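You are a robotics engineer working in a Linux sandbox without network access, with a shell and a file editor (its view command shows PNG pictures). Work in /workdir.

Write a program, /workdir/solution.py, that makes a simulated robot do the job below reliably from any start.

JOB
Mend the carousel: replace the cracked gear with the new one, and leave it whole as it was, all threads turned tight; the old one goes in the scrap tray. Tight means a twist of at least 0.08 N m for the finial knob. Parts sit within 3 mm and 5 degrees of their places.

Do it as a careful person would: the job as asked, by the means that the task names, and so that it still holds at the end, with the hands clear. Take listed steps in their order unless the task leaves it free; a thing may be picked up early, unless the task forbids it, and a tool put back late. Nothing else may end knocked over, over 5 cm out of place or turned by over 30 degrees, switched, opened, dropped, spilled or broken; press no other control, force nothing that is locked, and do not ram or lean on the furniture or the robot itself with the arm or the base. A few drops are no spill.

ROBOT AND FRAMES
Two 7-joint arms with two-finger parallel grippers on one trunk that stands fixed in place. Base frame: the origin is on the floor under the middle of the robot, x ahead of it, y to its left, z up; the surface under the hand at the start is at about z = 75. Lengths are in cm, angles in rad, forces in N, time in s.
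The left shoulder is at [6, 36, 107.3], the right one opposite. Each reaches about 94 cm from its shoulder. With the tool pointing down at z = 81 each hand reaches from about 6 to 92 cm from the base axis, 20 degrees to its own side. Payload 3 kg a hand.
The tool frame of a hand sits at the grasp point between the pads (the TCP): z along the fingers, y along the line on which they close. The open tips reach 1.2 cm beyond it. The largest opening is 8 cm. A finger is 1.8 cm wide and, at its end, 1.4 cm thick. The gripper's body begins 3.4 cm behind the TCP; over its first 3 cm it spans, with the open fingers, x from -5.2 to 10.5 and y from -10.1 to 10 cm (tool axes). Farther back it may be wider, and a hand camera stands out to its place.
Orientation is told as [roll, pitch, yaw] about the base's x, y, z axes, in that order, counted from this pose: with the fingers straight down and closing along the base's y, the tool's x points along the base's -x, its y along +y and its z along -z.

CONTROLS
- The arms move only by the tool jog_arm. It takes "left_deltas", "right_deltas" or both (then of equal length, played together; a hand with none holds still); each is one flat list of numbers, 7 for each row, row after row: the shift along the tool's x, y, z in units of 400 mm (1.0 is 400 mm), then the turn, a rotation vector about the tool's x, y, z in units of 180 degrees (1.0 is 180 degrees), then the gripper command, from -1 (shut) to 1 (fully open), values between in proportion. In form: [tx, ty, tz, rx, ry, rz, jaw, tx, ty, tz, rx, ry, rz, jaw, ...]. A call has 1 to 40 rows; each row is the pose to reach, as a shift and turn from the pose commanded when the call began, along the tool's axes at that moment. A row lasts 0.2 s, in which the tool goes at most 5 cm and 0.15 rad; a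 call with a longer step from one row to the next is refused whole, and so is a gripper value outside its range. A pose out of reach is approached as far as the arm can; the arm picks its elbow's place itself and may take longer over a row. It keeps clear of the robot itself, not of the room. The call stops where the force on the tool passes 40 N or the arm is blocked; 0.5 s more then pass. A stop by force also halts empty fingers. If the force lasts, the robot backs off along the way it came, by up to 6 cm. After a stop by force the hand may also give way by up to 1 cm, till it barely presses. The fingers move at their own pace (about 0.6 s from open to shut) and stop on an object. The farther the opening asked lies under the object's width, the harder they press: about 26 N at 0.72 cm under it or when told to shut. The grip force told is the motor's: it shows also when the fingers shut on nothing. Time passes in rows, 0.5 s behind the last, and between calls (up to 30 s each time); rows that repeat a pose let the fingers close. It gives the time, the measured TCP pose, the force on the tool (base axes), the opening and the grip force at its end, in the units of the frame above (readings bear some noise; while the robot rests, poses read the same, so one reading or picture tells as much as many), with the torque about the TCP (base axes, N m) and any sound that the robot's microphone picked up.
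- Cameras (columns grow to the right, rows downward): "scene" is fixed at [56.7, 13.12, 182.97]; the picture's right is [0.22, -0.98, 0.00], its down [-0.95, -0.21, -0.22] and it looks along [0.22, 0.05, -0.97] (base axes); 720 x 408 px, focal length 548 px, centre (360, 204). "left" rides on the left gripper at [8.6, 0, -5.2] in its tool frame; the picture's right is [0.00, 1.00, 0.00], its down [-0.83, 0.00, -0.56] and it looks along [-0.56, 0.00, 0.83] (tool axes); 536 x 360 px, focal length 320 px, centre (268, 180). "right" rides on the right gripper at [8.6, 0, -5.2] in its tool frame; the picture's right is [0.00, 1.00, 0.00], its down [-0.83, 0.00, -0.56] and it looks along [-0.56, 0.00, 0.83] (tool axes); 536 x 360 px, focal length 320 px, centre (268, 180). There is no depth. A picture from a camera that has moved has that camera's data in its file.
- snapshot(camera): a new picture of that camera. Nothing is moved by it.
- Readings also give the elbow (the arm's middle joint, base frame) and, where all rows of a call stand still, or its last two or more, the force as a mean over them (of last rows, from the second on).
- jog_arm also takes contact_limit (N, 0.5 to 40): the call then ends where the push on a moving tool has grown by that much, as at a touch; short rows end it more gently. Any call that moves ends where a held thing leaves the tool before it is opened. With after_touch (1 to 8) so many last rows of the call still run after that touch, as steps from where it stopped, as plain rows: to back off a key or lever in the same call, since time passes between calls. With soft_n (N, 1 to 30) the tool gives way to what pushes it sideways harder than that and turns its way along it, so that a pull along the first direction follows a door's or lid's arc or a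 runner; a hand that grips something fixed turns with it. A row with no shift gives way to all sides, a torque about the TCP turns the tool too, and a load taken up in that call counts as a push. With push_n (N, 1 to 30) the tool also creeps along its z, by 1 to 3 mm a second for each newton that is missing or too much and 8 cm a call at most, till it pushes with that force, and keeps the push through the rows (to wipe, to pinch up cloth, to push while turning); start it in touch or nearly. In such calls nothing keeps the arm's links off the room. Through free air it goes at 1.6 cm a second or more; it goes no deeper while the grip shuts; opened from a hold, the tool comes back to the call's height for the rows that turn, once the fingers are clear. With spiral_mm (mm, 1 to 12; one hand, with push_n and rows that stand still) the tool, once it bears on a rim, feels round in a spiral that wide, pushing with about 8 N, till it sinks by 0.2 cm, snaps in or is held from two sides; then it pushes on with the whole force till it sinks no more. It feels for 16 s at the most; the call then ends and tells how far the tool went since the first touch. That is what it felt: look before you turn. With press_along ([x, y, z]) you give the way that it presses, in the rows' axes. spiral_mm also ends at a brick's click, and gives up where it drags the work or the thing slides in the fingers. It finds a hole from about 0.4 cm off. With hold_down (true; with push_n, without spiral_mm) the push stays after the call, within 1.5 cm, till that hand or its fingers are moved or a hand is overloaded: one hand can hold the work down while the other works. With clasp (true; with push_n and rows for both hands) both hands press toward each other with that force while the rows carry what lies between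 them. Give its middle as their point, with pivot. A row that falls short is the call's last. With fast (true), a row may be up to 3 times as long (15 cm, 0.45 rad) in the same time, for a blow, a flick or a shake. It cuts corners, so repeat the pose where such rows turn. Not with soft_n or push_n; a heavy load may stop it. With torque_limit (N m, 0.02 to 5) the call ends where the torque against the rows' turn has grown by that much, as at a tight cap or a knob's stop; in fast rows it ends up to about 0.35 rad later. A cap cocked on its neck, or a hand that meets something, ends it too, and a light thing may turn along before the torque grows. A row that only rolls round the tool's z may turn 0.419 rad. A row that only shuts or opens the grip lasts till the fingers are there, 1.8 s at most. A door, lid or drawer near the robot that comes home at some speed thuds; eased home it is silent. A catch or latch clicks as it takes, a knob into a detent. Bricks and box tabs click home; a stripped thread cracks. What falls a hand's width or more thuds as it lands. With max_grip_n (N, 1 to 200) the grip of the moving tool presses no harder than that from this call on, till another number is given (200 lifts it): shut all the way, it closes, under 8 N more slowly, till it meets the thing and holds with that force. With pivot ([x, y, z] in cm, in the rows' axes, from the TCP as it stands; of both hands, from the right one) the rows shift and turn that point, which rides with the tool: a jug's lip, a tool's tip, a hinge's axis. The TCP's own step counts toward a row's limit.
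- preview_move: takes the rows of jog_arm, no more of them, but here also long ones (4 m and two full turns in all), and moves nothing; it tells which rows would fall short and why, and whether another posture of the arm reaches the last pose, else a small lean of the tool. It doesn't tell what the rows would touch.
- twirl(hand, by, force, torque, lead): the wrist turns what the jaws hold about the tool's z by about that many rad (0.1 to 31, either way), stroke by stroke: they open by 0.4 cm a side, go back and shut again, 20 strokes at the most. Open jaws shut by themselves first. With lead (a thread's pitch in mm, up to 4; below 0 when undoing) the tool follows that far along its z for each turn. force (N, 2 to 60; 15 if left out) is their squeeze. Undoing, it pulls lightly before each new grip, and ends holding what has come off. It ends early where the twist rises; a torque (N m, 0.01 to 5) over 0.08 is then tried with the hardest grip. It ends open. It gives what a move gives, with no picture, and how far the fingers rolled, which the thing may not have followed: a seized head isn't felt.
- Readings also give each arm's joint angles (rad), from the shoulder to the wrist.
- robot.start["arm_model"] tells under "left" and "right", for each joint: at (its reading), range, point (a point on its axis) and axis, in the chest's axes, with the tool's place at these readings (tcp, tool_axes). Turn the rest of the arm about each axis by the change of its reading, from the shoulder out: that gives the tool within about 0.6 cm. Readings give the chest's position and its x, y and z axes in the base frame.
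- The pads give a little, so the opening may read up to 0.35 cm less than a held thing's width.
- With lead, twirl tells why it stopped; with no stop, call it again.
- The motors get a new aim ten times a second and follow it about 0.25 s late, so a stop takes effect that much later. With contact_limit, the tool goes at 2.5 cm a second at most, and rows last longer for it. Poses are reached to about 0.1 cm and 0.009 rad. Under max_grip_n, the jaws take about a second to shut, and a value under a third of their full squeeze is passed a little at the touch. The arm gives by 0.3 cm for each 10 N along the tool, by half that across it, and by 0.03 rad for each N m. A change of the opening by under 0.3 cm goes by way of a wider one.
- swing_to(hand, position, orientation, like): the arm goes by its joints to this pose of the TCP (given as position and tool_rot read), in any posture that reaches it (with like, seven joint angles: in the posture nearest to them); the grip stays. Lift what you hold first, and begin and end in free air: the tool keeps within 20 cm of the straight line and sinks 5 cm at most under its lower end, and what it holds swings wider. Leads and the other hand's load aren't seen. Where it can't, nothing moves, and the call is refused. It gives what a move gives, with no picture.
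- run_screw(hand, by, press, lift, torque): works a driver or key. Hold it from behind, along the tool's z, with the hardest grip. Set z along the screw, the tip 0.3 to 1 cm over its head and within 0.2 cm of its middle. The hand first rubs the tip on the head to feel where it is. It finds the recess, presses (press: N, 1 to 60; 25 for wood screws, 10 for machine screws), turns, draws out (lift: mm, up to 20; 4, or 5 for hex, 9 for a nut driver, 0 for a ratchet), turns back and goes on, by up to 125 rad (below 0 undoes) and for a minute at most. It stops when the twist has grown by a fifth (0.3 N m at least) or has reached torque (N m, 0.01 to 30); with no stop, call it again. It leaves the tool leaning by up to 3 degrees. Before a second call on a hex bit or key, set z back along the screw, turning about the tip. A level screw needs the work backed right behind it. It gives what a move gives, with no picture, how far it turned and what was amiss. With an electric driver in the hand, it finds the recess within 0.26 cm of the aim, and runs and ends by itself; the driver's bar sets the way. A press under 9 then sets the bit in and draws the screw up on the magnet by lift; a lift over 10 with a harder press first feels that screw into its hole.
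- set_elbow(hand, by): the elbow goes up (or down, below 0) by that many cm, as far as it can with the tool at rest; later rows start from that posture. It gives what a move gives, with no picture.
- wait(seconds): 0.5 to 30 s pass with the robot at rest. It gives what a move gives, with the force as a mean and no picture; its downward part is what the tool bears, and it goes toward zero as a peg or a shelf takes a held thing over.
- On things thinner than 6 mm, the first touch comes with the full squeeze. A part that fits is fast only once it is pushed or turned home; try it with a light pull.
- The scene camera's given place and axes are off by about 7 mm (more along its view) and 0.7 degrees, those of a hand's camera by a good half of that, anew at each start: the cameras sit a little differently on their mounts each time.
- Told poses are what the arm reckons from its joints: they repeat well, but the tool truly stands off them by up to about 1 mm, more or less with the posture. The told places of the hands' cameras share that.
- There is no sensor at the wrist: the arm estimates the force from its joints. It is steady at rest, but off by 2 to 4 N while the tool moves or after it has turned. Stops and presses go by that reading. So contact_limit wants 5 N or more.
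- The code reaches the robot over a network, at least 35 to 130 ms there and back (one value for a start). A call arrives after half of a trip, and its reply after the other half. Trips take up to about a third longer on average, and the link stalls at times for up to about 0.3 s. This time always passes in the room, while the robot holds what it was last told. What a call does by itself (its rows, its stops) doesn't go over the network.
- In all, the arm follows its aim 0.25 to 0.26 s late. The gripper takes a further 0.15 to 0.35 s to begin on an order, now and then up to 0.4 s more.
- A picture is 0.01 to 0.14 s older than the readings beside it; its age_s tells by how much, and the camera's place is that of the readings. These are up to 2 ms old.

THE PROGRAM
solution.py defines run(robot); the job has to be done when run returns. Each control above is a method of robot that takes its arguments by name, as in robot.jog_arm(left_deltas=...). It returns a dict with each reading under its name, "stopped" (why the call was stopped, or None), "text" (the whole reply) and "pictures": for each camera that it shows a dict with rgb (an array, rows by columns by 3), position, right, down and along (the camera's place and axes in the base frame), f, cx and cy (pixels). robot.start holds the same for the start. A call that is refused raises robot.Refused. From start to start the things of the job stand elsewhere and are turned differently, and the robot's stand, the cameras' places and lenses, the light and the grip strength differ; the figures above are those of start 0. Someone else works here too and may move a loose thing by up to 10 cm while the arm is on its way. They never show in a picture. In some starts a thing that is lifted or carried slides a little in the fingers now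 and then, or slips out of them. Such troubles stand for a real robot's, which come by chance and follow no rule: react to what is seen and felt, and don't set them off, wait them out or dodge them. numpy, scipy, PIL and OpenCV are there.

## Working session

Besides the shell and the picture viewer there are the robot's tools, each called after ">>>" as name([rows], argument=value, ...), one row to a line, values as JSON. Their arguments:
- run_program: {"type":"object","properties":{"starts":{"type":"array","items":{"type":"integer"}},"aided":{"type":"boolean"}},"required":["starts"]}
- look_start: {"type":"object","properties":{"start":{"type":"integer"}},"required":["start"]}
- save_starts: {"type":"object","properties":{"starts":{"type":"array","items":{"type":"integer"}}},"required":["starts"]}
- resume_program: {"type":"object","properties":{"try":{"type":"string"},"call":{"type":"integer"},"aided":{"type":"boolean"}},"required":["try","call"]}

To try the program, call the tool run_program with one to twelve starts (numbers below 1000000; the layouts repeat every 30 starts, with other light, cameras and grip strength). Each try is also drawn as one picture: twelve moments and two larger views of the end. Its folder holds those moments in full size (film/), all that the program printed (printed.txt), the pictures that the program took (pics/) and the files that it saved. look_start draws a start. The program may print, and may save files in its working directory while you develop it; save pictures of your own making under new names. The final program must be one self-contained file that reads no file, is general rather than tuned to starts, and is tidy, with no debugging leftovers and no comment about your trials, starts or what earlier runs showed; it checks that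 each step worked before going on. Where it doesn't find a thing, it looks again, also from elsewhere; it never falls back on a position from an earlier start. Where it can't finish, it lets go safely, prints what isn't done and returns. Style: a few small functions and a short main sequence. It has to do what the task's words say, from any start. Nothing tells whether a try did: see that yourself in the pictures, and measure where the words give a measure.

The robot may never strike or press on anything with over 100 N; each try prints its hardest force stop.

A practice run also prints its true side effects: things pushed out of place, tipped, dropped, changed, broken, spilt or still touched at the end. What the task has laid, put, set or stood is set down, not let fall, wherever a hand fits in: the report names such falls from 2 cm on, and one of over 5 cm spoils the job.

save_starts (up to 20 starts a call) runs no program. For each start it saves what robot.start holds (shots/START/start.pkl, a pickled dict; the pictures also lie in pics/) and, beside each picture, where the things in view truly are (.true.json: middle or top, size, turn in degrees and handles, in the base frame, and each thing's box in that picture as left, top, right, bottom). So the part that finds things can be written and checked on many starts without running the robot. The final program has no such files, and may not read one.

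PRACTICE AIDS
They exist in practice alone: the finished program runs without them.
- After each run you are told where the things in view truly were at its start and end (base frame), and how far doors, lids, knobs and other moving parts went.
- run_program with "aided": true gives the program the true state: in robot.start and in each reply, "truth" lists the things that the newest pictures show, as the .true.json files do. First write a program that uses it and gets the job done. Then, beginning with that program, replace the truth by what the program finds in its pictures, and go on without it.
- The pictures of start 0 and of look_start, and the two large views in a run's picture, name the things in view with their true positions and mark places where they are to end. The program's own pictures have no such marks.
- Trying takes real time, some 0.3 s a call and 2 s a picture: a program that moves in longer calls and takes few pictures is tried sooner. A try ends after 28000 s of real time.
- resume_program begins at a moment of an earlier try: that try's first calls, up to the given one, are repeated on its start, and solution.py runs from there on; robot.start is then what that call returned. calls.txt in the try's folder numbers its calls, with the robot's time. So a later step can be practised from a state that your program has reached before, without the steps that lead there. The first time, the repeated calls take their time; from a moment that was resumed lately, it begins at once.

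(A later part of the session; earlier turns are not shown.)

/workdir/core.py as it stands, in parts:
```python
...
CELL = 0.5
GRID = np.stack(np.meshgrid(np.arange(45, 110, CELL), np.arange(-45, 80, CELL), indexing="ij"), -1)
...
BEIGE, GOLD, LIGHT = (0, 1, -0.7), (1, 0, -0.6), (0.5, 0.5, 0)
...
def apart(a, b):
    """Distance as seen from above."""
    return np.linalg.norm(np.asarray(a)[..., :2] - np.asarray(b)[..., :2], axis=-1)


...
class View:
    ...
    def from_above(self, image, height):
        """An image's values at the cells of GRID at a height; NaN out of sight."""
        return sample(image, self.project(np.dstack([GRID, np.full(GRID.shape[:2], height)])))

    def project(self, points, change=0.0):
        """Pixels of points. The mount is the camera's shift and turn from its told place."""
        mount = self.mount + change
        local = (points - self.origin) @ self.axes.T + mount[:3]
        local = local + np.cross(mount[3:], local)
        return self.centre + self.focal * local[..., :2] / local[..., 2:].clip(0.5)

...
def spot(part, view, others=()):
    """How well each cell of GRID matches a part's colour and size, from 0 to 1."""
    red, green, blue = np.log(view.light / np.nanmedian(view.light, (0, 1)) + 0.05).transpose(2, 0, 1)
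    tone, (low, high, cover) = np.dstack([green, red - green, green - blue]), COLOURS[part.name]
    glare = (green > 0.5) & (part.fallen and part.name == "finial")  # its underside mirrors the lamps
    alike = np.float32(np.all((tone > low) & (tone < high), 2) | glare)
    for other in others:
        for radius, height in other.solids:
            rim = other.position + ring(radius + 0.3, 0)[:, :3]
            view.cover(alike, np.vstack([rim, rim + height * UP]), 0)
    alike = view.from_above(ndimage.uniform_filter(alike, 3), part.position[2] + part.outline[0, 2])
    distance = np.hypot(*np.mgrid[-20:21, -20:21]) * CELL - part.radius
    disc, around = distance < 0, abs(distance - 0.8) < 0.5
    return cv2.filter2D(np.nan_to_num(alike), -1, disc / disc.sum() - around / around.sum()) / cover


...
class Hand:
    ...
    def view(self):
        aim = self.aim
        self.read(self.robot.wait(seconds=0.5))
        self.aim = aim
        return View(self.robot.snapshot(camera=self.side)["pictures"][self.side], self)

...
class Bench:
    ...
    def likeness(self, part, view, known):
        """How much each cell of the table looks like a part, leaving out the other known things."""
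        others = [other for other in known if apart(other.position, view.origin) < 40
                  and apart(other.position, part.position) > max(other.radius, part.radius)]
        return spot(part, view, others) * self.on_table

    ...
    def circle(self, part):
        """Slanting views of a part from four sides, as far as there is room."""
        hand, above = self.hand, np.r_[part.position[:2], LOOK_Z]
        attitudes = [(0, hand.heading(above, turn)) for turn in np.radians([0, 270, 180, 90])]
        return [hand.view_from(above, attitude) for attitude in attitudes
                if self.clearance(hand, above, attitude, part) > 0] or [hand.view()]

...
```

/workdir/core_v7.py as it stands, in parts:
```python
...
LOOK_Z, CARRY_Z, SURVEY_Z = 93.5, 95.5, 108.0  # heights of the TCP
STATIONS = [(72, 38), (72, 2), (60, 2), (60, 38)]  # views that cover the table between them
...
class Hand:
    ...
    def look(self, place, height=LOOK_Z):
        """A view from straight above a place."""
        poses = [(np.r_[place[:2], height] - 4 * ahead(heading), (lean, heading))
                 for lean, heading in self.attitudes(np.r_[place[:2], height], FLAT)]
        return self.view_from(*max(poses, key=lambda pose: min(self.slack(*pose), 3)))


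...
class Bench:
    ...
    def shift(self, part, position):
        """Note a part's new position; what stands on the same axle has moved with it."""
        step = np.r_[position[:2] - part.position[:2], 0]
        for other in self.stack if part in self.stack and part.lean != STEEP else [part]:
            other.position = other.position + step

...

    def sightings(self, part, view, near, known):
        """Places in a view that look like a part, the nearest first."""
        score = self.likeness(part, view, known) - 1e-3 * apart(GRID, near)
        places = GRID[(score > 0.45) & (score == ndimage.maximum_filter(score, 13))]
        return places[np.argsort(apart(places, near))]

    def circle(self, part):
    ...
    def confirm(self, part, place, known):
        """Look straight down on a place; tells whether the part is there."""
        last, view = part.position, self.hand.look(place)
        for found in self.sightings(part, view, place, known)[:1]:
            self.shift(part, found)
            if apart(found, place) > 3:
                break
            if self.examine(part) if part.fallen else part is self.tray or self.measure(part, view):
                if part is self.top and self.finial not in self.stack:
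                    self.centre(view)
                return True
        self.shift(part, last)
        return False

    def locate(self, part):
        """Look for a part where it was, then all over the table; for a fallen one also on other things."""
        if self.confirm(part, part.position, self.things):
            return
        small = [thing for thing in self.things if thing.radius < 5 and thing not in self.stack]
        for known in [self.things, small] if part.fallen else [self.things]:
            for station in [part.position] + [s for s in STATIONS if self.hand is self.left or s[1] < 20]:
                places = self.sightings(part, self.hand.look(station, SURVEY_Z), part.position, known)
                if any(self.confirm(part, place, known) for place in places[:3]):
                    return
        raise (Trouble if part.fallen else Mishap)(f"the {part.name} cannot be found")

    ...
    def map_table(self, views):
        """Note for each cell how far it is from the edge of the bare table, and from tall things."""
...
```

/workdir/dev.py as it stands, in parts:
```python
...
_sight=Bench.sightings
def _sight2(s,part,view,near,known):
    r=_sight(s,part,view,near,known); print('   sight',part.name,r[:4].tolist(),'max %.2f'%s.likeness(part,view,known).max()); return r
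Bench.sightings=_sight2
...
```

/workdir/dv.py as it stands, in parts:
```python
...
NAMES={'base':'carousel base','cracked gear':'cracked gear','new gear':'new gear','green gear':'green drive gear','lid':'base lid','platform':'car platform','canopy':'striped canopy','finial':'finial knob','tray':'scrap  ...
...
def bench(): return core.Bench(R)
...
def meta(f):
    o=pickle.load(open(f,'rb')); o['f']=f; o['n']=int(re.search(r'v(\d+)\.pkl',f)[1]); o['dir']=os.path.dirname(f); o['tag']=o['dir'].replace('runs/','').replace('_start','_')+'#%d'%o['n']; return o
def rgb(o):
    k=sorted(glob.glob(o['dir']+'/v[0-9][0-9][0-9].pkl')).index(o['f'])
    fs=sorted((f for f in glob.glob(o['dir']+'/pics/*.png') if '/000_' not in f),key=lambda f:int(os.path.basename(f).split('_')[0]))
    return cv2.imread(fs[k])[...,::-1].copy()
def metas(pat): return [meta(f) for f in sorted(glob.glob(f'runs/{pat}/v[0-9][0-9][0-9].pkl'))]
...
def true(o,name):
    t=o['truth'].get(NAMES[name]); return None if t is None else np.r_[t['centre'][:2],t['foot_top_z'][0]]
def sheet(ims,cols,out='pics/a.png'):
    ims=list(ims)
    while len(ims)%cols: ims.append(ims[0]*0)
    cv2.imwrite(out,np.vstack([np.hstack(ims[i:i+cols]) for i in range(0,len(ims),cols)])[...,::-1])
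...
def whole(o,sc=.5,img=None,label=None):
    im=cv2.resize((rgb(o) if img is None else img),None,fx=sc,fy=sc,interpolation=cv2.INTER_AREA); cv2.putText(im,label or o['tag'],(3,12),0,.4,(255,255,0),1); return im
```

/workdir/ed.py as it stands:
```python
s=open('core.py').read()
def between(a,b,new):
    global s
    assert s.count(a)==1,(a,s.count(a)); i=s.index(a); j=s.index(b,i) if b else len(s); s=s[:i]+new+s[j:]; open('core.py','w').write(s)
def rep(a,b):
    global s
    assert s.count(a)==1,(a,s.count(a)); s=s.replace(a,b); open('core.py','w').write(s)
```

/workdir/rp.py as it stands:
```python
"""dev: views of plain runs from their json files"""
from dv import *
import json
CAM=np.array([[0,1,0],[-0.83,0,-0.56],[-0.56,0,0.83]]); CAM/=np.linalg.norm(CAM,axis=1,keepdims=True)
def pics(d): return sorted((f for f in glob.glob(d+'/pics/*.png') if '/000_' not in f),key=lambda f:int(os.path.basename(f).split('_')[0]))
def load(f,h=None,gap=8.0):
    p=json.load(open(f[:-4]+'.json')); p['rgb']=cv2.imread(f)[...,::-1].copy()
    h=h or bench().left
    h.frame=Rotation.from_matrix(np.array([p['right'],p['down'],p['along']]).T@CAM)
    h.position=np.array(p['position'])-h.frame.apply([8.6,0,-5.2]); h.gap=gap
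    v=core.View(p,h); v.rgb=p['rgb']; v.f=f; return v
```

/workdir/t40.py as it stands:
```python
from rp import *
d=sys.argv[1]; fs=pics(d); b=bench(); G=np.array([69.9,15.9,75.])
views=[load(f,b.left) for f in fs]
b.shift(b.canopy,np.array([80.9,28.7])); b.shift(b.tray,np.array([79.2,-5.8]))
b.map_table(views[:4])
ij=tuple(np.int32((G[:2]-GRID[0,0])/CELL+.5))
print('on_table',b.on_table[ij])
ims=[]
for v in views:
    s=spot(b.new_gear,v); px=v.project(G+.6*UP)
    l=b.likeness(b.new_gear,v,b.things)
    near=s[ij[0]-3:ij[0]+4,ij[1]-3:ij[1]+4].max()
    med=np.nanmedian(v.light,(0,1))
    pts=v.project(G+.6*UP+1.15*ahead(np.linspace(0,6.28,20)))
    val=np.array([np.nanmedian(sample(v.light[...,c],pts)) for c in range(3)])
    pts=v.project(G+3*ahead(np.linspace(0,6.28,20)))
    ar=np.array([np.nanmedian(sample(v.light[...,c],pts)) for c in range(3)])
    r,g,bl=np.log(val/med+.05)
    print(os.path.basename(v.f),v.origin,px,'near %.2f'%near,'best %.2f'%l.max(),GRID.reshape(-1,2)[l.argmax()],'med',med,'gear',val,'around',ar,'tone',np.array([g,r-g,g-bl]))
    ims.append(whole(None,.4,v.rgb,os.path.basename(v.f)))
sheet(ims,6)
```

View /workdir/pics/a.png

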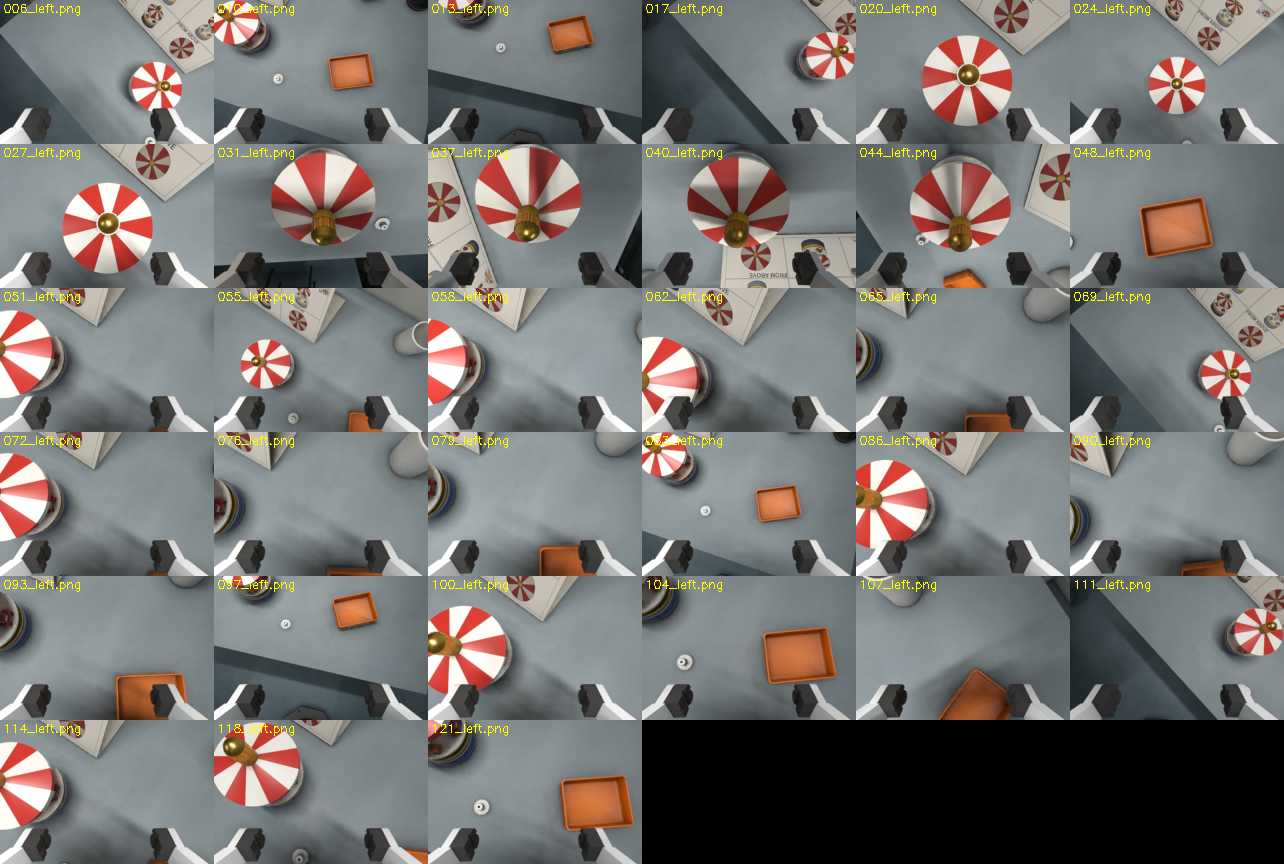

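```bash
cd /workdir && cat > t41.py <<'E'
from rp import *
import collections
c=collections.Counter(); ds=collections.Counter()
for d in sorted(glob.glob('runs/*')):
    ms=metas(os.path.basename(d))
    ds[d[5:8]]+=bool(ms)
    if d[5:8]>='030':
        for o in ms: c[(o['part'],o['who'].split('<')[3] if len(o['who'].split('<'))>3 else o['who'])]+=1
print(ds)
for k,v in sorted(c.items(),key=str):
    if k[0] in('new gear','platform','cracked gear'): print(k,v)
E
OMP_NUM_THREADS=1 python t41.py; cat t33.py; du -sh runs; df -h . | tail -1
```

```text
Counter({'031': 12, '032': 12, '033': 12, '034': 12, '035': 12, '036': 12, '037': 12, '038': 12, '039': 12, '043': 12, '045': 12, '046': 12, '025': 10, '024': 8, '044': 8, '026': 6, '040': 6, '029': 4, '023': 3, '020': 2, '003': 0, '004': 0, '005': 0, '006': 0, '007': 0, '008': 0, '009': 0, '010': 0, '011': 0, '012': 0, '013': 0, '014': 0, '015': 0, '016': 0, '017': 0, '018': 0, '019': 0, '021': 0, '022': 0, '027': 0, '028': 0, '030': 0, '041': 0, '042': 0, '047': 0, '048': 0})
('cracked gear', '_drop') 66
('cracked gear', 'confirm') 140
('cracked gear', 'go') 11
('cracked gear', 'handle') 70
('cracked gear', 'locate') 55
('cracked gear', 'match_camera') 30
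('cracked gear', 'remove_gear') 24
('new gear', '_drop') 60
('new gear', 'confirm') 307
('new gear', 'examine') 76
('new gear', 'go') 34
('new gear', 'handle') 63
('new gear', 'locate') 95
('new gear', 'match_camera') 6
('new gear', 'rebuild') 26
('new gear', 'survey') 1
('platform', '_drop') 48
('platform', 'confirm') 290
('platform', 'examine') 124
('platform', 'go') 13
('platform', 'handle') 154
('platform', 'locate') 110
('platform', 'rebuild') 26
('platform', 'recover') 2
('platform', 'take_apart') 25
from dv import *
out={}
for d in sorted(glob.glob('runs/0[234][0-9]_*'),reverse=True):
    s=int(d.split('start')[1])
    if s in out: continue
    ms=[meta(f) for f in sorted(glob.glob(d+'/v[0-9][0-9][0-9].pkl'))[:4]]
    if len(ms)<4 or 'look' not in ms[3]['who'] or abs(ms[3]['pos'][2]-108)>1: continue
    out[s]=np.array([table_map(view(m),75) for m in ms],np.float16)
pickle.dump(out,open('cells.pkl','wb')); print(len(out))
4.7G	runs
/dev/vda        252G  6.2G   75G   8% /
```

```bash
cd /workdir && cp core.py core_v7.py && python - <<'E'
from ed import *
rep('''    alike = view.from_above(ndimage.uniform_filter(alike, 3), part.position[2] + part.outline[0, 2])
    distance =''','''    top = part.position[2] + part.outline[0, 2]
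    alike = view.from_above(ndimage.uniform_filter(alike, 3), top)
    if part.shade == LIGHT:  # unlike a well-lit patch of the table, a white part is lighter than all around it
        tones = np.nan_to_num(view.from_above(green, top), nan=9)
        alike *= ndimage.white_tophat(tones, int((2 * part.radius + 2) / CELL)) > 0.2
    distance =''')
E
cat > t42.py <<'E'
# old and new spot on every view of white parts lying on the table
from rp import *
import core_v7 as old, warnings; warnings.simplefilter('ignore')
rows=[]
for d in sorted(glob.glob('runs/03[1-9]_*')+glob.glob('runs/04[356]_*'))[int(sys.argv[1])::2]:
    ms=metas(os.path.basename(d))
    for k,o in enumerate(ms[:-1]):
        if o['part'] not in('new gear','platform') or 'confirm' not in o['who'] or o['part'] in o['stack']: continue
        n=ms[k+1]; p=n['things'][o['part']][0]
        if np.allclose(p,o['things'][o['part']][0],atol=1e-9) or apart(p,o['pic']['position'])>6: continue
        v=view(o); b=bench()
        for t in b.things: t.position=n['things'][t.name][0]
        part=[t for t in b.things if t.name==o['part']][0]
        others=[x for x in b.things if apart(x.position,v.origin)<40 and apart(x.position,p)>max(x.radius,part.radius)]
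        near=apart(GRID,p)<1.5; far=(apart(GRID,p)>part.radius+2)&(apart(GRID,p)<12)
        a=old.spot(part,v,others); c=spot(part,v,others)
        rows.append((o['tag'],o['part'],a[near].max(),c[near].max(),a[far].max(),c[far].max(),o['f']))
pickle.dump(rows,open(f'w{sys.argv[1]}.pkl','wb'))
E
(OMP_NUM_THREADS=1 python t42.py 0 & OMP_NUM_THREADS=1 python t42.py 1; wait)
cat > t43.py <<'E'
import pickle,numpy as np
rows=pickle.load(open('w0.pkl','rb'))+pickle.load(open('w1.pkl','rb'))
for n in 'new gear','platform':
    r=[x for x in rows if x[1]==n]; a=np.array([x[2:6] for x in r]); print(n,len(r))
    print(np.percentile(a,[0,1,5,50,95,99,100],axis=0).round(2).T)
    for x in sorted(r,key=lambda x:x[3])[:6]: print('  low',x[0],np.round(x[2:6],2))
    for x in sorted(r,key=lambda x:-x[5])[:4]: print('  false',x[0],np.round(x[2:6],2))
E
python t43.py; OMP_NUM_THREADS=1 python t40.py runs/048_start132 2>&1 | grep png | cut -c1-100
```

```text
new gear 284
[[0.5  0.72 1.08 1.29 1.39 1.4  1.43]
 [0.47 0.86 1.16 1.26 1.38 1.4  1.43]
 [0.   0.   0.   0.51 0.83 0.92 1.16]
 [0.   0.   0.   0.01 0.77 0.87 1.04]]
  low 036_6#495 [0.5  0.47 0.71 0.  ]
  low 036_4#448 [0.87 0.83 0.43 0.  ]
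  low 035_11#392 [0.78 0.83 0.61 0.  ]
  low 036_12#259 [0.87 0.86 0.03 0.  ]
  low 037_8#479 [0.96 0.9  1.02 0.75]
  low 035_12#590 [0.92 0.9  0.9  0.03]
  false 036_6#471 [1.14 1.13 0.75 1.04]
  false 031_6#200 [1.04 1.01 0.84 0.98]
  false 045_71#227 [0.68 1.19 0.84 0.87]
  false 036_21#413 [1.33 1.33 0.81 0.87]
platform 97
[[ 0.35  0.55  0.6   0.91  0.96  0.97  0.98]
 [ 0.35  0.55  0.61  0.91  0.95  0.97  0.98]
 [-0.02 -0.01 -0.01  0.15  0.49  0.56  0.57]
 [-0.02 -0.01 -0.01  0.11  0.5   0.59  0.63]]
  low 036_18#386 [0.35 0.35 0.13 0.13]
  low 036_16#148 [0.56 0.56 0.18 0.18]
  low 036_20#374 [0.57 0.57 0.18 0.19]
  low 037_10#232 [0.58 0.58 0.08 0.07]
  low 037_6#232 [0.6  0.6  0.04 0.04]
  low 036_0#350 [0.61 0.61 0.09 0.09]
  false 031_7#277 [0.87 0.87 0.56 0.63]
  false 045_68#304 [0.88 0.87 0.57 0.59]
  false 038_26#314 [0.63 0.71 0.5  0.58]
  false 033_21#276 [0.55 0.73 0.44 0.53]
006_left.png [ 71.28  37.28 117.59] [380.2  357.93] near 0.42 best 0.97 [72.5 22. ] med [0.24 0.27 0
010_left.png [ 71.     1.89 117.59] [164.93 198.01] near 1.30 best 1.30 [70.  16.5] med [0.22 0.23 0
013_left.png [ 58.97   2.   117.58] [186.44 120.79] near 1.31 best 1.31 [70.  16.5] med [0.14 0.15 0
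017_left.png [ 59.34  37.18 117.7 ] [443.82 290.43] near 0.00 best 1.04 [59.5 19. ] med [0.18 0.19 0
020_left.png [ 79.19  28.85 103.15] [317.53 421.48] near 0.00 best 0.27 [64.  38.5] med [0.22 0.25 0
024_left.png [ 79.89  28.7  113.65] [297.74 367.91] near 0.00 best 0.20 [59.5 42.5] med [0.22 0.25 0
027_left.png [ 79.84  28.79 103.21] [311.73 427.44] near 0.00 best 0.23 [64.5 38.5] med [0.29 0.32 0
031_left.png [89.33 28.75 98.74] [426.35 202.2 ] near 1.01 best 0.71 [70. 16.] med [0.19 0.2  0.2 ] 
037_left.png [79.96 20.86 98.73] [ 459.76 -178.72] near 0.00 best 0.89 [92. 27.] med [0.23 0.2  0.21
040_left.png [72.16 30.19 98.77] [ 19.72 -56.66] near 0.00 best 0.21 [77.5 21. ] med [0.22 0.23 0.23
044_left.png [81.5  38.07 98.73] [172.59 240.38] near 0.68 best 0.78 [98.  21.5] med [0.24 0.2  0.2 
048_left.png [ 77.92  -5.67 103.19] [ -5.52 248.44] near 0.06 best 0.06 [69.  14.5] med [0.19 0.19 0
051_left.png [ 85.01  15.62 103.19] [167.09 384.52] near 0.00 best 0.35 [94. 35.] med [0.26 0.29 0.2
055_left.png [ 85.05  15.57 117.69] [202.61 326.58] near 0.63 best 0.63 [69.5 17. ] med [0.23 0.24 0
058_left.png [ 87.02  14.64 103.19] [143.93 400.85] near 0.00 best 0.29 [94. 35.] med [0.3  0.33 0.3
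062_left.png [ 88.61  18.56 103.22] [164.02 441.64] near 0.00 best 0.25 [94.  34.5] med [0.25 0.28 0
065_left.png [ 86.94   6.14 103.16] [ 67.45 365.96] near 0.00 best 0.44 [94.  34.5] med [0.23 0.25 0
069_left.png [ 71.22  37.34 117.61] [378.33 357.97] near 0.42 best 1.05 [72.5 22. ] med [0.18 0.2  0
072_left.png [ 85.05  15.16 103.09] [162.05 383.14] near 0.00 best 0.44 [94.  34.5] med [0.25 0.27 0
076_left.png [ 88.53   8.16 103.17] [ 76.34 389.28] near 0.00 best 0.27 [94. 35.] med [0.25 0.28 0.2
079_left.png [ 84.96   5.7  103.13] [ 76.37 341.78] near 0.00 best 0.00 [94.5 58. ] med [0.28 0.32 0
083_left.png [ 70.95   1.73 117.59] [162.96 198.15] near 1.33 best 1.33 [70.  16.5] med [0.24 0.25 0
086_left.png [ 84.62  18.46 103.16] [195.25 398.04] near 0.00 best 0.24 [94.  34.5] med [0.26 0.28 0
090_left.png [ 88.94   6.33 103.13] [ 75.56 416.45] near 0.00 best 0.07 [94.  34.5] med [0.25 0.28 0
093_left.png [ 82.01   5.2  103.12] [ 90.   308.64] near 0.00 best 0.18 [93. 25.] med [0.24 0.27 0.2
097_left.png [ 58.89   1.87 117.61] [183.57 121.51] near 1.33 best 1.33 [70.  16.5] med [0.19 0.21 0
100_left.png [ 84.5   19.58 103.11] [203.49 405.02] near 0.00 best 0.21 [94.  34.5] med [0.27 0.29 0
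104_left.png [ 73.96   3.24 103.11] [113.83 217.6 ] near 1.21 best 1.21 [70.  16.5] med [0.21 0.21 0
107_left.png [ 88.36  -7.06 103.12] [106.32 597.31] near 0.00 best 0.24 [92.   9.5] med [0.18 0.19 0
111_left.png [ 59.27  37.25 117.67] [443.83 291.12] near 0.00 best 1.11 [59.5 18.5] med [0.16 0.17 0
114_left.png [ 85.06  15.63 103.23] [167.57 382.71] near 0.00 best 0.42 [94.  34.5] med [0.25 0.27 0
118_left.png [ 80.02  18.02 103.12] [222.82 344.76] near 0.00 best 0.00 [95.5 20. ] med [0.21 0.23 0
121_left.png [ 73.48   5.62 103.17] [140.65 219.5 ] near 1.20 best 1.20 [70.  16.5] med [0.23 0.23 0
```

```bash
cd /workdir && cat > t44.py <<'E'
from rp import *
import warnings; warnings.simplefilter('ignore')
rows=pickle.load(open('w0.pkl','rb'))+pickle.load(open('w1.pkl','rb'))
ims=[]
def show(v,img,g,label):
    img=img.copy(); img[np.isnan(v.light[...,0])]=img[np.isnan(v.light[...,0])]*[1,.5,1]
    cv2.circle(img,tuple(np.int32(v.project(np.r_[g,75.6])).tolist()),14,(0,255,0),2)
    ims.append(whole(None,.6,img,label))
for f,g in ('006',(72.5,22)),('017',(59.5,19)):
    v=load(f'runs/048_start132/pics/{f}_left.png'); show(v,v.rgb,g,f)
r=sorted([x for x in rows if x[1]=='new gear'],key=lambda x:-x[5]); print(sum(x[5]>.45 for x in r),sum(x[4]>.45 for x in r),len(r))
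for x in r[:42:3]:
    o=meta(x[6]); ms=metas(os.path.basename(o['dir'])); n=ms[[m['f'] for m in ms].index(o['f'])+1]
    v=view(o); b=bench()
    for t in b.things: t.position=n['things'][t.name][0]
    part=b.new_gear; p=part.position
    s=b.likeness(part,v,b.things)*((apart(GRID,p)>part.radius+2)&(apart(GRID,p)<12))
    show(v,rgb(o),GRID.reshape(-1,2)[s.argmax()],o['tag']+' %.2f'%s.max())
sheet(ims,4)
E
OMP_NUM_THREADS=1 python t44.py
```

```text
76 160 284
```

View /workdir/pics/a.png

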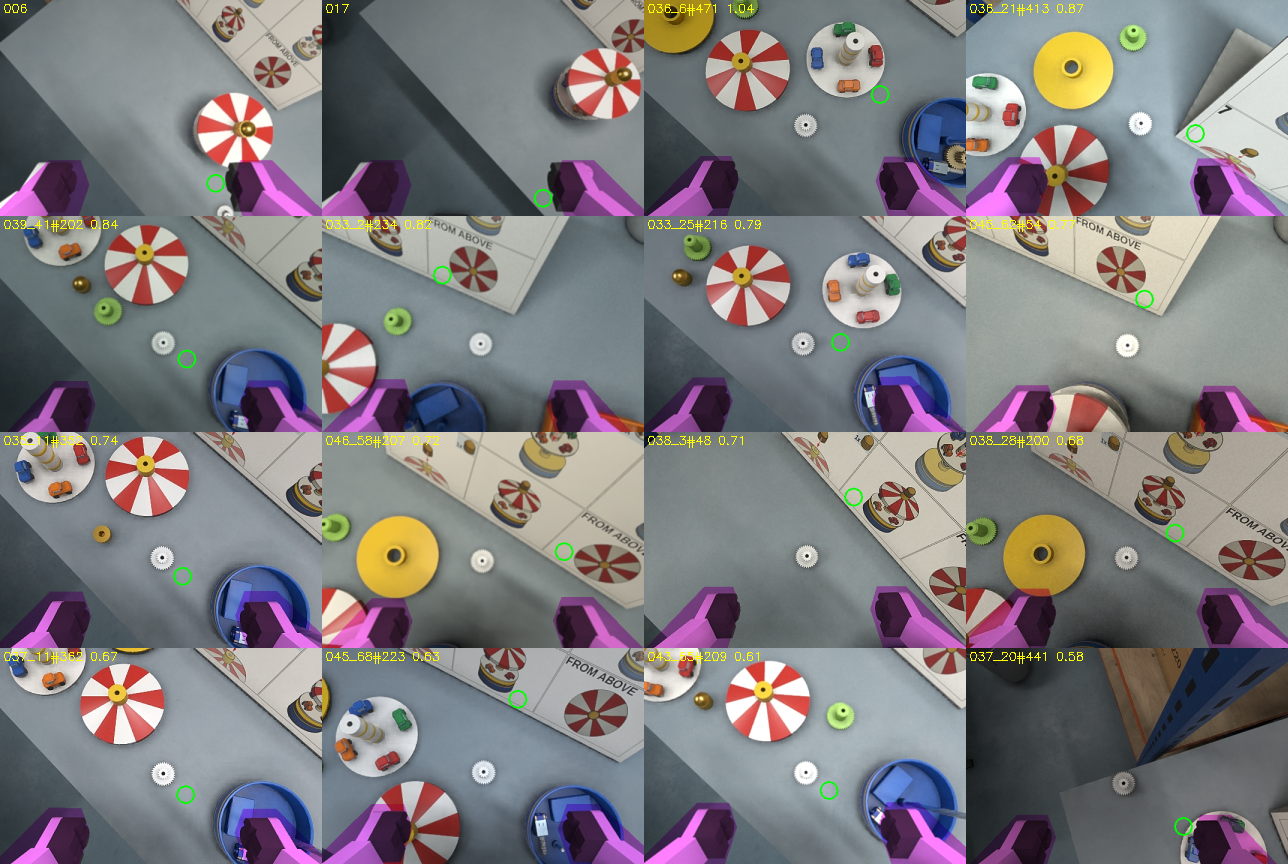

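```bash
cd /workdir && python - <<'E'
from ed import *
rep('''    def sightings(self, part, view, near, known):
        """Places in a view that look like a part, the nearest first."""
        score = self.likeness(part, view, known) - 1e-3 * apart(GRID, near)
        places = GRID[(score > 0.45) & (score == ndimage.maximum_filter(score, 13))]
        return places[np.argsort(apart(places, near))]
''','''    def sightings(self, part, view, near, known, cost):
        """Places in a view that look like a part, the best first when each cm from near has a cost."""
        score = self.likeness(part, view, known) - 1e-3 * apart(GRID, near)
        peaks = (score > 0.45) & (score == ndimage.maximum_filter(score, 13))
        return GRID[peaks][np.argsort(cost * apart(GRID[peaks], near) - score[peaks])]
''')
rep("self.sightings(part, view, place, known)[:1]","self.sightings(part, view, place, known, cost=1)[:1]")
rep("self.sightings(part, self.hand.look(station, SURVEY_Z), part.position, known)","self.sightings(part, self.hand.look(station, SURVEY_Z), part.position, known, cost=0.02)")
E
sed -i 's/def _sight2(s,part,view,near,known):/def _sight2(s,part,view,near,known,cost):/; s/r=_sight(s,part,view,near,known);/r=_sight(s,part,view,near,known,cost);/' dev.py
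cat > t45.py <<'E'
# first guesses of all surveys
from rp import *
import core_v7 as old, warnings; warnings.simplefilter('ignore')
T={}
for s in range(30):
    T[s]={}
    for f in glob.glob(f'shots/{s}/**/*.true.json',recursive=True):
        j=json.load(open(f))
        for t in (j if isinstance(j,list) else j['things']):
            if 'centre' in t: T[s][t['name']]=np.array(t['centre'][:2])
seen=set(); out=[]
for d in sorted(glob.glob('runs/0[34][0-9]_*'),reverse=True):
    s=int(d.split('start')[1]); fs=pics(d)[:4]
    if s in seen or len(fs)<4 or s%2!=int(sys.argv[1]): continue
    b=bench(); views=[load(f,b.left) for f in fs]
    if any(abs(v.origin[2]-117.6)>1 or apart(v.origin,st)>3 for v,st in zip(views,STATIONS)): continue
    seen.add(s); row=[s]
    for part in b.canopy,b.tray,b.new_gear:
        for mod in ([old,core] if part is b.new_gear else [core]):
            keep=core.spot; core.spot=mod.spot
            sc=sum(b.likeness(part,v,b.things).clip(0)**2 for v in views); core.spot=keep
            g=GRID.reshape(-1,2)[sc.argmax()]; t=T[s%30].get(NAMES[part.name],g)
            row+=[sc[apart(GRID,t)<3].max(),sc[apart(GRID,t)>part.radius+3].max()]
        b.shift(part,g)
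        if part is b.tray: b.map_table(views)
    out.append(row+[NAMES['new gear'] in T[s%30]])
pickle.dump(out,open(f'w{sys.argv[1]}b.pkl','wb'))
E
(OMP_NUM_THREADS=1 python t45.py 0 & OMP_NUM_THREADS=1 python t45.py 1; wait)
python - <<'E'
import pickle,numpy as np
np.set_printoptions(suppress=True,precision=2,linewidth=200)
a=np.array(pickle.load(open('/workdir/w0b.pkl','rb'))+pickle.load(open('/workdir/w1b.pkl','rb')),float); print(len(a),a[:,-1].sum())
for k,n in enumerate(['canopy','tray','gear old','gear new']):
    r=a[:,2+2*k]/a[:,1+2*k]; o=np.argsort(-r)[:7]; print(n,[(int(a[i,0]),round(r[i],2),round(a[i,1+2*k],2)) for i in o])
E
```

```text
99 99.0
canopy [(124, np.float64(0.21), np.float64(0.37)), (143, np.float64(0.17), np.float64(0.56)), (34, np.float64(0.17), np.float64(0.4)), (53, np.float64(0.11), np.float64(0.52)), (4, np.float64(0.11), np.float64(0.43)), (64, np.float64(0.11), np.float64(0.47)), (16, np.float64(0.11), np.float64(0.62))]
tray [(109, np.float64(0.01), np.float64(1.81)), (19, np.float64(0.01), np.float64(1.67)), (139, np.float64(0.01), np.float64(1.71)), (79, np.float64(0.01), np.float64(1.76)), (15, np.float64(0.01), np.float64(2.13)), (75, np.float64(0.01), np.float64(2.17)), (135, np.float64(0.01), np.float64(2.1))]
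gear old [(62, np.float64(1.26), np.float64(0.71)), (11, np.float64(1.02), np.float64(1.46)), (71, np.float64(0.99), np.float64(1.32)), (16, np.float64(0.93), np.float64(1.39)), (132, np.float64(0.87), np.float64(1.65)), (20, np.float64(0.86), np.float64(1.48)), (47, np.float64(0.85), np.float64(1.38))]
gear new [(8, np.float64(0.64), np.float64(2.28)), (26, np.float64(0.6), np.float64(2.44)), (40, np.float64(0.58), np.float64(5.11)), (143, np.float64(0.58), np.float64(4.47)), (122, np.float64(0.57), np.float64(2.43)), (135, np.float64(0.56), np.float64(2.63)), (76, np.float64(0.53), np.float64(4.15))]
```

```bash
cd /workdir && sed -e "s/or o\['part'\] in o\['stack'\]/or o['part'] not in o['stack']/" t42.py > t46.py && (OMP_NUM_THREADS=1 python t46.py 0 & OMP_NUM_THREADS=1 python t46.py 1; wait); sed -i "s/for n in 'new gear','platform':/for n in sorted({x[1] for x in rows}):/" t43.py; python t43.py; diff core_v7.py core.py; awk 'length>120{print FILENAME": "FNR": "length}' core.py; python -m pyflakes core.py 2>&1 | head
```

```text
platform 214
[[ 0.87  0.92  0.93  0.95  0.96  0.97  0.97]
 [ 0.87  0.92  0.93  0.94  0.96  0.97  0.97]
 [-0.02 -0.02 -0.01  0.04  0.25  0.3   0.55]
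 [-0.02 -0.02 -0.01  0.04  0.28  0.32  0.55]]
  low 031_7#312 [0.87 0.87 0.55 0.55]
  low 046_109#380 [0.91 0.92 0.2  0.2 ]
  low 043_51#133 [0.92 0.92 0.28 0.27]
  low 039_44#185 [0.93 0.92 0.01 0.01]
  low 046_60#130 [ 0.93  0.92 -0.01 -0.01]
  low 039_36#304 [ 0.92  0.92 -0.01 -0.  ]
  false 031_7#312 [0.87 0.87 0.55 0.55]
  false 038_7#309 [0.96 0.95 0.44 0.44]
  false 038_24#140 [0.93 0.93 0.19 0.32]
  false 033_24#340 [0.94 0.94 0.18 0.32]
277c277,281
<     alike = view.from_above(ndimage.uniform_filter(alike, 3), part.position[2] + part.outline[0, 2])
---
>     top = part.position[2] + part.outline[0, 2]
>     alike = view.from_above(ndimage.uniform_filter(alike, 3), top)
>     if part.shade == LIGHT:  # unlike a well-lit patch of the table, a white part is lighter than all around it
>         tones = np.nan_to_num(view.from_above(green, top), nan=9)
>         alike *= ndimage.white_tophat(tones, int((2 * part.radius + 2) / CELL)) > 0.2
554,555c558,559
<     def sightings(self, part, view, near, known):
<         """Places in a view that look like a part, the nearest first."""
---
>     def sightings(self, part, view, near, known, cost):
>         """Places in a view that look like a part, the best first when each cm from near has a cost."""
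557,558c561,562
<         places = GRID[(score > 0.45) & (score == ndimage.maximum_filter(score, 13))]
<         return places[np.argsort(apart(places, near))]
---
>         peaks = (score > 0.45) & (score == ndimage.maximum_filter(score, 13))
>         return GRID[peaks][np.argsort(cost * apart(GRID[peaks], near) - score[peaks])]
605c609
<         for found in self.sightings(part, view, place, known)[:1]:
---
>         for found in self.sightings(part, view, place, known, cost=1)[:1]:
623c627
<                 places = self.sightings(part, self.hand.look(station, SURVEY_Z), part.position, known)
---
>                 places = self.sightings(part, self.hand.look(station, SURVEY_Z), part.position, known, cost=0.02)
python3.13: No module named pyflakes
```

```bash
cd /workdir && cp core.py core_v8.py && cp core.py solution.py && python -c "import solution"
```

```text
(no output)
```

>>> run_program(starts=[132,162,152,161,166,167,170,172,174,175,176,179])

```text
start 132: the program ran to its end; ended at 926 s after 470 calls; force stops 0; side effects: none; picture: runs/049_start132/film.png
truly, at the start (base frame, cm): carousel base middle [80.9, 28.7, 82.2], turned -67.0 degrees; base lid middle [80.9, 28.7, 78.6], turned -67.0 degrees; car platform middle [80.9, 28.7, 82.8], turned -67.0 degrees; striped canopy middle [80.9, 28.7, 86.5], turned -67.0 degrees; new gear middle [69.9, 15.9, 75.9], turned 174.0 degrees; finial knob middle [80.9, 28.7, 89.8], turned -67.0 degrees; scrap tray top [79.2, -5.8, 75.4], turned -64.0 degrees
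truly, at the end (base frame, cm): carousel base middle [80.9, 28.6, 82.2], turned -68.0 degrees; base lid middle [80.9, 28.6, 78.6], turned -69.0 degrees; car platform middle [80.9, 28.7, 82.8], turned -66.0 degrees; striped canopy middle [80.9, 28.7, 86.5], turned -66.0 degrees; finial knob middle [80.9, 28.6, 89.8], turned -134.0 degrees; cracked gear middle [78.9, -6.0, 76.3], turned -101.0 degrees; scrap tray top [79.2, -5.8, 75.4], turned -64.0 degrees
Trying again: the fingers are empty.
The carousel is mended.

start 162: the program ran to its end; ended at 870 s after 474 calls; force stops 0; side effects: none; picture: runs/049_start162/film.png
truly, at the start (base frame, cm): carousel base middle [80.9, 28.7, 82.2], turned -67.0 degrees; base lid middle [80.9, 28.7, 78.6], turned -67.0 degrees; car platform middle [80.9, 28.7, 82.8], turned -67.0 degrees; striped canopy middle [80.9, 28.7, 86.5], turned -67.0 degrees; new gear middle [69.9, 15.9, 75.9], turned 174.0 degrees; finial knob middle [80.9, 28.7, 89.8], turned -67.0 degrees; scrap tray top [79.2, -5.8, 75.4], turned -64.0 degrees
truly, at the end (base frame, cm): carousel base middle [80.9, 28.7, 82.2], turned -73.0 degrees; base lid middle [80.9, 28.7, 78.6], turned -74.0 degrees; car platform middle [80.9, 28.7, 82.8], turned -78.0 degrees; striped canopy middle [80.9, 28.7, 86.5], turned -74.0 degrees; finial knob middle [80.9, 28.7, 89.8], turned -138.0 degrees; cracked gear middle [79.1, -6.0, 76.3], turned -75.0 degrees; scrap tray top [79.2, -5.8, 75.4], turned -64.0 degrees
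Trying again: the fingers are empty.
The carousel is mended.

start 152: the program ran to its end; ended at 909 s after 449 calls; force stops 0; side effects: none; picture: runs/049_start152/film.png
truly, at the start (base frame, cm): carousel base middle [69.0, 5.4, 82.2], turned -135.0 degrees; base lid middle [69.0, 5.4, 78.6], turned -135.0 degrees; car platform middle [69.0, 5.4, 82.8], turned -135.0 degrees; striped canopy middle [69.0, 5.4, 86.5], turned -135.0 degrees; new gear middle [81.1, 4.2, 75.9], turned -137.0 degrees; finial knob middle [69.0, 5.4, 89.8], turned -135.0 degrees; scrap tray top [73.8, -14.6, 75.4], turned -82.0 degrees; scrap tray middle [73.8, -14.6, 76.5], turned -82.0 degrees
truly, at the end (base frame, cm): carousel base middle [68.9, 5.3, 82.2], turned -137.0 degrees; base lid middle [68.9, 5.3, 78.6], turned -135.0 degrees; car platform middle [68.9, 5.3, 82.8], turned -136.0 degrees; striped canopy middle [68.9, 5.4, 86.5], turned -135.0 degrees; finial knob middle [68.9, 5.3, 89.8], turned 140.0 degrees; cracked gear middle [73.4, -14.5, 76.3], turned -172.0 degrees; scrap tray top [73.8, -14.6, 75.4], turned -82.0 degrees
The carousel is mended.

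start 161: the program ran to its end; ended at 847 s after 443 calls; force stops 0; side effects: none; picture: runs/049_start161/film.png
truly, at the start (base frame, cm): carousel base middle [71.6, 21.9, 82.2], turned -59.0 degrees; base lid middle [71.6, 21.9, 78.6], turned -59.0 degrees; car platform middle [71.6, 21.9, 82.8], turned -59.0 degrees; striped canopy middle [71.6, 21.9, 86.5], turned -59.0 degrees; new gear middle [67.9, 35.4, 75.9], turned 22.0 degrees; finial knob middle [71.6, 21.9, 89.8], turned -59.0 degrees; scrap tray top [73.2, -0.9, 75.4], turned -103.0 degrees; scrap tray middle [73.2, -0.9, 76.5], turned -103.0 degrees
truly, at the end (base frame, cm): carousel base middle [71.7, 22.0, 82.2], turned -60.0 degrees; base lid middle [71.7, 22.0, 78.6], turned -61.0 degrees; car platform middle [71.7, 22.0, 82.8], turned -59.0 degrees; striped canopy middle [71.7, 22.0, 86.5], turned -59.0 degrees; finial knob middle [71.7, 22.0, 89.8], turned -131.0 degrees; cracked gear middle [72.8, -1.0, 76.3], turned -74.0 degrees; scrap tray top [73.2, -0.9, 75.4], turned -103.0 degrees
The carousel is mended.

start 166: the program ran to its end; ended at 856 s after 438 calls; force stops 0; side effects: none; picture: runs/049_start166/film.png
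truly, at the start (base frame, cm): carousel base middle [81.1, 23.4, 82.2], turned -67.0 degrees; base lid middle [81.1, 23.4, 78.6], turned -67.0 degrees; car platform middle [81.1, 23.4, 82.8], turned -67.0 degrees; striped canopy middle [81.1, 23.4, 86.5], turned -67.0 degrees; new gear middle [74.0, 34.4, 75.9], turned -85.0 degrees; finial knob middle [81.1, 23.4, 89.8], turned -67.0 degrees; scrap tray top [71.8, 3.0, 75.4], turned -64.0 degrees; scrap tray middle [71.8, 3.0, 76.5], turned -64.0 degrees
truly, at the end (base frame, cm): carousel base middle [81.1, 23.4, 82.2], turned -68.0 degrees; base lid middle [81.1, 23.4, 78.6], turned -67.0 degrees; car platform middle [81.1, 23.4, 82.8], turned -66.0 degrees; striped canopy middle [81.1, 23.4, 86.5], turned -67.0 degrees; finial knob middle [81.1, 23.4, 89.8], turned -128.0 degrees; cracked gear middle [71.4, 3.0, 76.3], turned -72.0 degrees
The carousel is mended.

start 167: the program ran to its end; ended at 963 s after 501 calls; force stops 0; side effects: none; picture: runs/049_start167/film.png
truly, at the start (base frame, cm): carousel base middle [73.7, 7.8, 82.2], turned -111.0 degrees; base lid middle [73.7, 7.8, 78.6], turned -111.0 degrees; car platform middle [73.7, 7.8, 82.8], turned -111.0 degrees; striped canopy middle [73.7, 7.8, 86.5], turned -111.0 degrees; new gear middle [80.8, 20.0, 75.9], turned -8.0 degrees; finial knob middle [73.7, 7.8, 89.8], turned -111.0 degrees; scrap tray top [76.0, -9.8, 75.4], turned -62.0 degrees; scrap tray middle [76.0, -9.8, 76.5], turned -62.0 degrees
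truly, at the end (base frame, cm): carousel base middle [73.6, 7.8, 82.2], turned -111.0 degrees; base lid middle [73.7, 7.8, 78.6], turned -120.0 degrees; car platform middle [73.7, 7.8, 82.8], turned -111.0 degrees; striped canopy middle [73.7, 7.8, 86.5], turned -111.0 degrees; finial knob middle [73.6, 7.8, 89.8], turned -180.0 degrees; cracked gear middle [75.9, -10.0, 76.3], turned -168.0 degrees; scrap tray top [76.0, -9.8, 75.4], turned -62.0 degrees
Trying again: the fingers are empty.
Trying again: the fingers are empty.
The carousel is mended.

start 170: the program ran to its end; ended at 872 s after 528 calls; force stops 1, the hardest at 52 N; side effects: none; picture: runs/049_start170/film.png
truly, at the start (base frame, cm): carousel base middle [71.5, 17.0, 82.2], turned -67.0 degrees; base lid middle [71.5, 17.0, 78.6], turned -67.0 degrees; car platform middle [71.5, 17.0, 82.8], turned -67.0 degrees; striped canopy middle [71.5, 17.0, 86.5], turned -67.0 degrees; new gear middle [74.6, 34.7, 75.9], turned 174.0 degrees; finial knob middle [71.5, 17.0, 89.8], turned -67.0 degrees; scrap tray top [78.7, -7.4, 75.4], turned -61.0 degrees
truly, at the end (base frame, cm): carousel base middle [71.7, 16.7, 82.2], turned -66.0 degrees; base lid middle [71.7, 16.6, 78.6], turned -66.0 degrees; car platform middle [68.6, 59.6, 78.1], turned -39.0 degrees; striped canopy middle [75.4, 47.1, 77.1], turned -40.0 degrees; finial knob middle [66.0, 50.0, 76.1], turned -92.0 degrees; cracked gear middle [79.0, -7.6, 76.3], turned -86.0 degrees; scrap tray top [78.7, -7.4, 75.4], turned -61.0 degrees
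Trying again: the platform cannot be found.
Trying again: the platform cannot be found.
Stopped because the arm did not get to its place (stopped in row 13 (left hand): the force on the tool passed its limit at 52 N (the readings are from after the stop); the commanded pose is now the measured one). Not done: rebuilding the carousel with the new gear, tightening the finial, standing the carousel as it was.

start 172: the program ran to its end; ended at 844 s after 425 calls; force stops 0; side effects: none; picture: runs/049_start172/film.png
truly, at the start (base frame, cm): carousel base middle [78.7, 16.2, 82.2], turned -57.0 degrees; base lid middle [78.7, 16.2, 78.6], turned -57.0 degrees; car platform middle [78.7, 16.2, 82.8], turned -57.0 degrees; striped canopy middle [78.7, 16.2, 86.5], turned -57.0 degrees; new gear middle [83.8, 31.7, 75.9], turned 37.0 degrees; finial knob middle [78.7, 16.2, 89.8], turned -57.0 degrees; scrap tray top [72.7, -7.2, 75.4], turned -78.0 degrees; scrap tray middle [72.7, -7.2, 76.5], turned -78.0 degrees
truly, at the end (base frame, cm): carousel base middle [78.6, 16.2, 82.2], turned -57.0 degrees; base lid middle [78.6, 16.2, 78.6], turned -58.0 degrees; car platform middle [78.6, 16.2, 82.8], turned -57.0 degrees; striped canopy middle [78.6, 16.2, 86.5], turned -57.0 degrees; finial knob middle [78.6, 16.2, 89.8], turned -125.0 degrees; cracked gear middle [72.5, -7.5, 76.3], turned -80.0 degrees; scrap tray top [72.7, -7.2, 75.4], turned -78.0 degrees
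The carousel is mended.

start 174: the program ran to its end; ended at 877 s after 453 calls; force stops 0; side effects: none; picture: runs/049_start174/film.png
truly, at the start (base frame, cm): carousel base middle [81.0, 11.3, 82.2], turned -129.0 degrees; base lid middle [81.0, 11.3, 78.6], turned -129.0 degrees; car platform middle [81.0, 11.3, 82.8], turned -129.0 degrees; striped canopy middle [81.0, 11.3, 86.5], turned -129.0 degrees; new gear middle [71.0, 29.4, 75.9], turned 144.0 degrees; finial knob middle [81.0, 11.3, 89.8], turned -129.0 degrees; scrap tray top [78.0, -20.3, 75.4], turned -76.0 degrees
truly, at the end (base frame, cm): carousel base middle [80.7, 11.3, 82.2], turned -128.0 degrees; base lid middle [80.7, 11.3, 78.6], turned -128.0 degrees; car platform middle [80.7, 11.2, 82.8], turned -129.0 degrees; striped canopy middle [80.7, 11.2, 86.5], turned -129.0 degrees; finial knob middle [80.7, 11.3, 89.8], turned 165.0 degrees; cracked gear middle [77.9, -20.3, 76.3], turned 144.0 degrees; scrap tray top [78.0, -20.3, 75.4], turned -76.0 degrees
The carousel is mended.

start 175: the program ran to its end; ended at 892 s after 389 calls; force stops 0; side effects: none; picture: runs/049_start175/film.png
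truly, at the start (base frame, cm): carousel base middle [75.0, 15.1, 82.2], turned -130.0 degrees; base lid middle [75.0, 15.1, 78.6], turned -130.0 degrees; car platform middle [75.0, 15.1, 82.8], turned -130.0 degrees; striped canopy middle [75.0, 15.1, 86.5], turned -130.0 degrees; new gear middle [72.5, 29.7, 75.9], turned -104.0 degrees; finial knob middle [75.0, 15.1, 89.8], turned -130.0 degrees; scrap tray top [83.2, -11.8, 75.4], turned -91.0 degrees; scrap tray middle [83.2, -11.8, 76.5], turned -91.0 degrees
truly, at the end (base frame, cm): carousel base middle [75.0, 14.8, 82.2], turned -119.0 degrees; green drive gear middle [81.8, 30.9, 76.3], turned -110.0 degrees; base lid middle [78.4, 55.5, 76.0], turned -92.0 degrees; car platform middle [70.8, -0.5, 78.1], turned -135.0 degrees; striped canopy middle [75.3, 41.4, 77.1], turned -101.0 degrees; new gear middle [72.5, 29.7, 75.9], turned -104.0 degrees; finial knob middle [70.9, 50.1, 76.1], turned -151.0 degrees; cracked gear middle [72.4, 14.1, 76.9], turned -125.0 degrees; scrap tray top [83.2, -11.8, 75.4], turned -91.0 degrees
Trying again: the cracked gear has moved.
Trying again: the cracked gear has moved.
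Trying again: the fingers are empty.
Trying again: the fingers are empty.
Trying again: the fingers are empty.
Trying again: the fingers are empty.
Trying again: the fingers are empty.
Trying again: the fingers are empty.
Trying again: a part is badly held.
Trying again: the fingers are empty.
Trying again: the fingers are empty.
Stopped because the hand does not reach the fallen cracked gear. Not done: scrapping the cracked gear, rebuilding the carousel with the new gear, tightening the finial, standing the carousel as it was.

start 176: the program ran to its end; ended at 855 s after 442 calls; force stops 0; side effects: none; picture: runs/049_start176/film.png
truly, at the start (base frame, cm): carousel base middle [79.1, 10.1, 82.2], turned -57.0 degrees; base lid middle [79.1, 10.1, 78.6], turned -57.0 degrees; car platform middle [79.1, 10.1, 82.8], turned -57.0 degrees; striped canopy middle [79.1, 10.1, 86.5], turned -57.0 degrees; new gear middle [64.5, 18.6, 75.9], turned 170.0 degrees; finial knob middle [79.1, 10.1, 89.8], turned -57.0 degrees; scrap tray top [81.8, -8.5, 75.4], turned -58.0 degrees
truly, at the end (base frame, cm): carousel base middle [79.2, 10.2, 82.2], turned -58.0 degrees; base lid middle [79.2, 10.2, 78.6], turned -59.0 degrees; car platform middle [79.1, 10.2, 82.8], turned -57.0 degrees; striped canopy middle [79.2, 10.2, 86.5], turned -57.0 degrees; finial knob middle [79.2, 10.2, 89.8], turned -123.0 degrees; cracked gear middle [82.1, -8.5, 76.3], turned -116.0 degrees; scrap tray top [81.8, -8.5, 75.4], turned -58.0 degrees
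The carousel is mended.

start 179: the program ran to its end; ended at 885 s after 459 calls; force stops 0; side effects: none; picture: runs/049_start179/film.png
truly, at the start (base frame, cm): carousel base middle [76.3, 10.9, 82.2], turned -40.0 degrees; base lid middle [76.3, 10.9, 78.6], turned -40.0 degrees; car platform middle [76.3, 10.9, 82.8], turned -40.0 degrees; striped canopy middle [76.3, 10.9, 86.5], turned -40.0 degrees; new gear middle [62.9, 20.9, 75.9], turned -51.0 degrees; finial knob middle [76.3, 10.9, 89.8], turned -40.0 degrees; scrap tray top [73.7, -12.1, 75.4], turned -128.0 degrees; scrap tray middle [73.7, -12.1, 76.5], turned -128.0 degrees
truly, at the end (base frame, cm): carousel base middle [76.6, 11.0, 82.2], turned -40.0 degrees; base lid middle [76.7, 10.9, 78.6], turned -39.0 degrees; car platform middle [76.6, 10.9, 82.8], turned -41.0 degrees; striped canopy middle [76.6, 11.0, 86.5], turned -39.0 degrees; finial knob middle [76.6, 11.0, 89.8], turned -109.0 degrees; cracked gear middle [73.6, -12.0, 76.3], turned -80.0 degrees; scrap tray top [73.7, -12.1, 75.4], turned -128.0 degrees
Trying again: the platform has moved.
The carousel is mended.
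```

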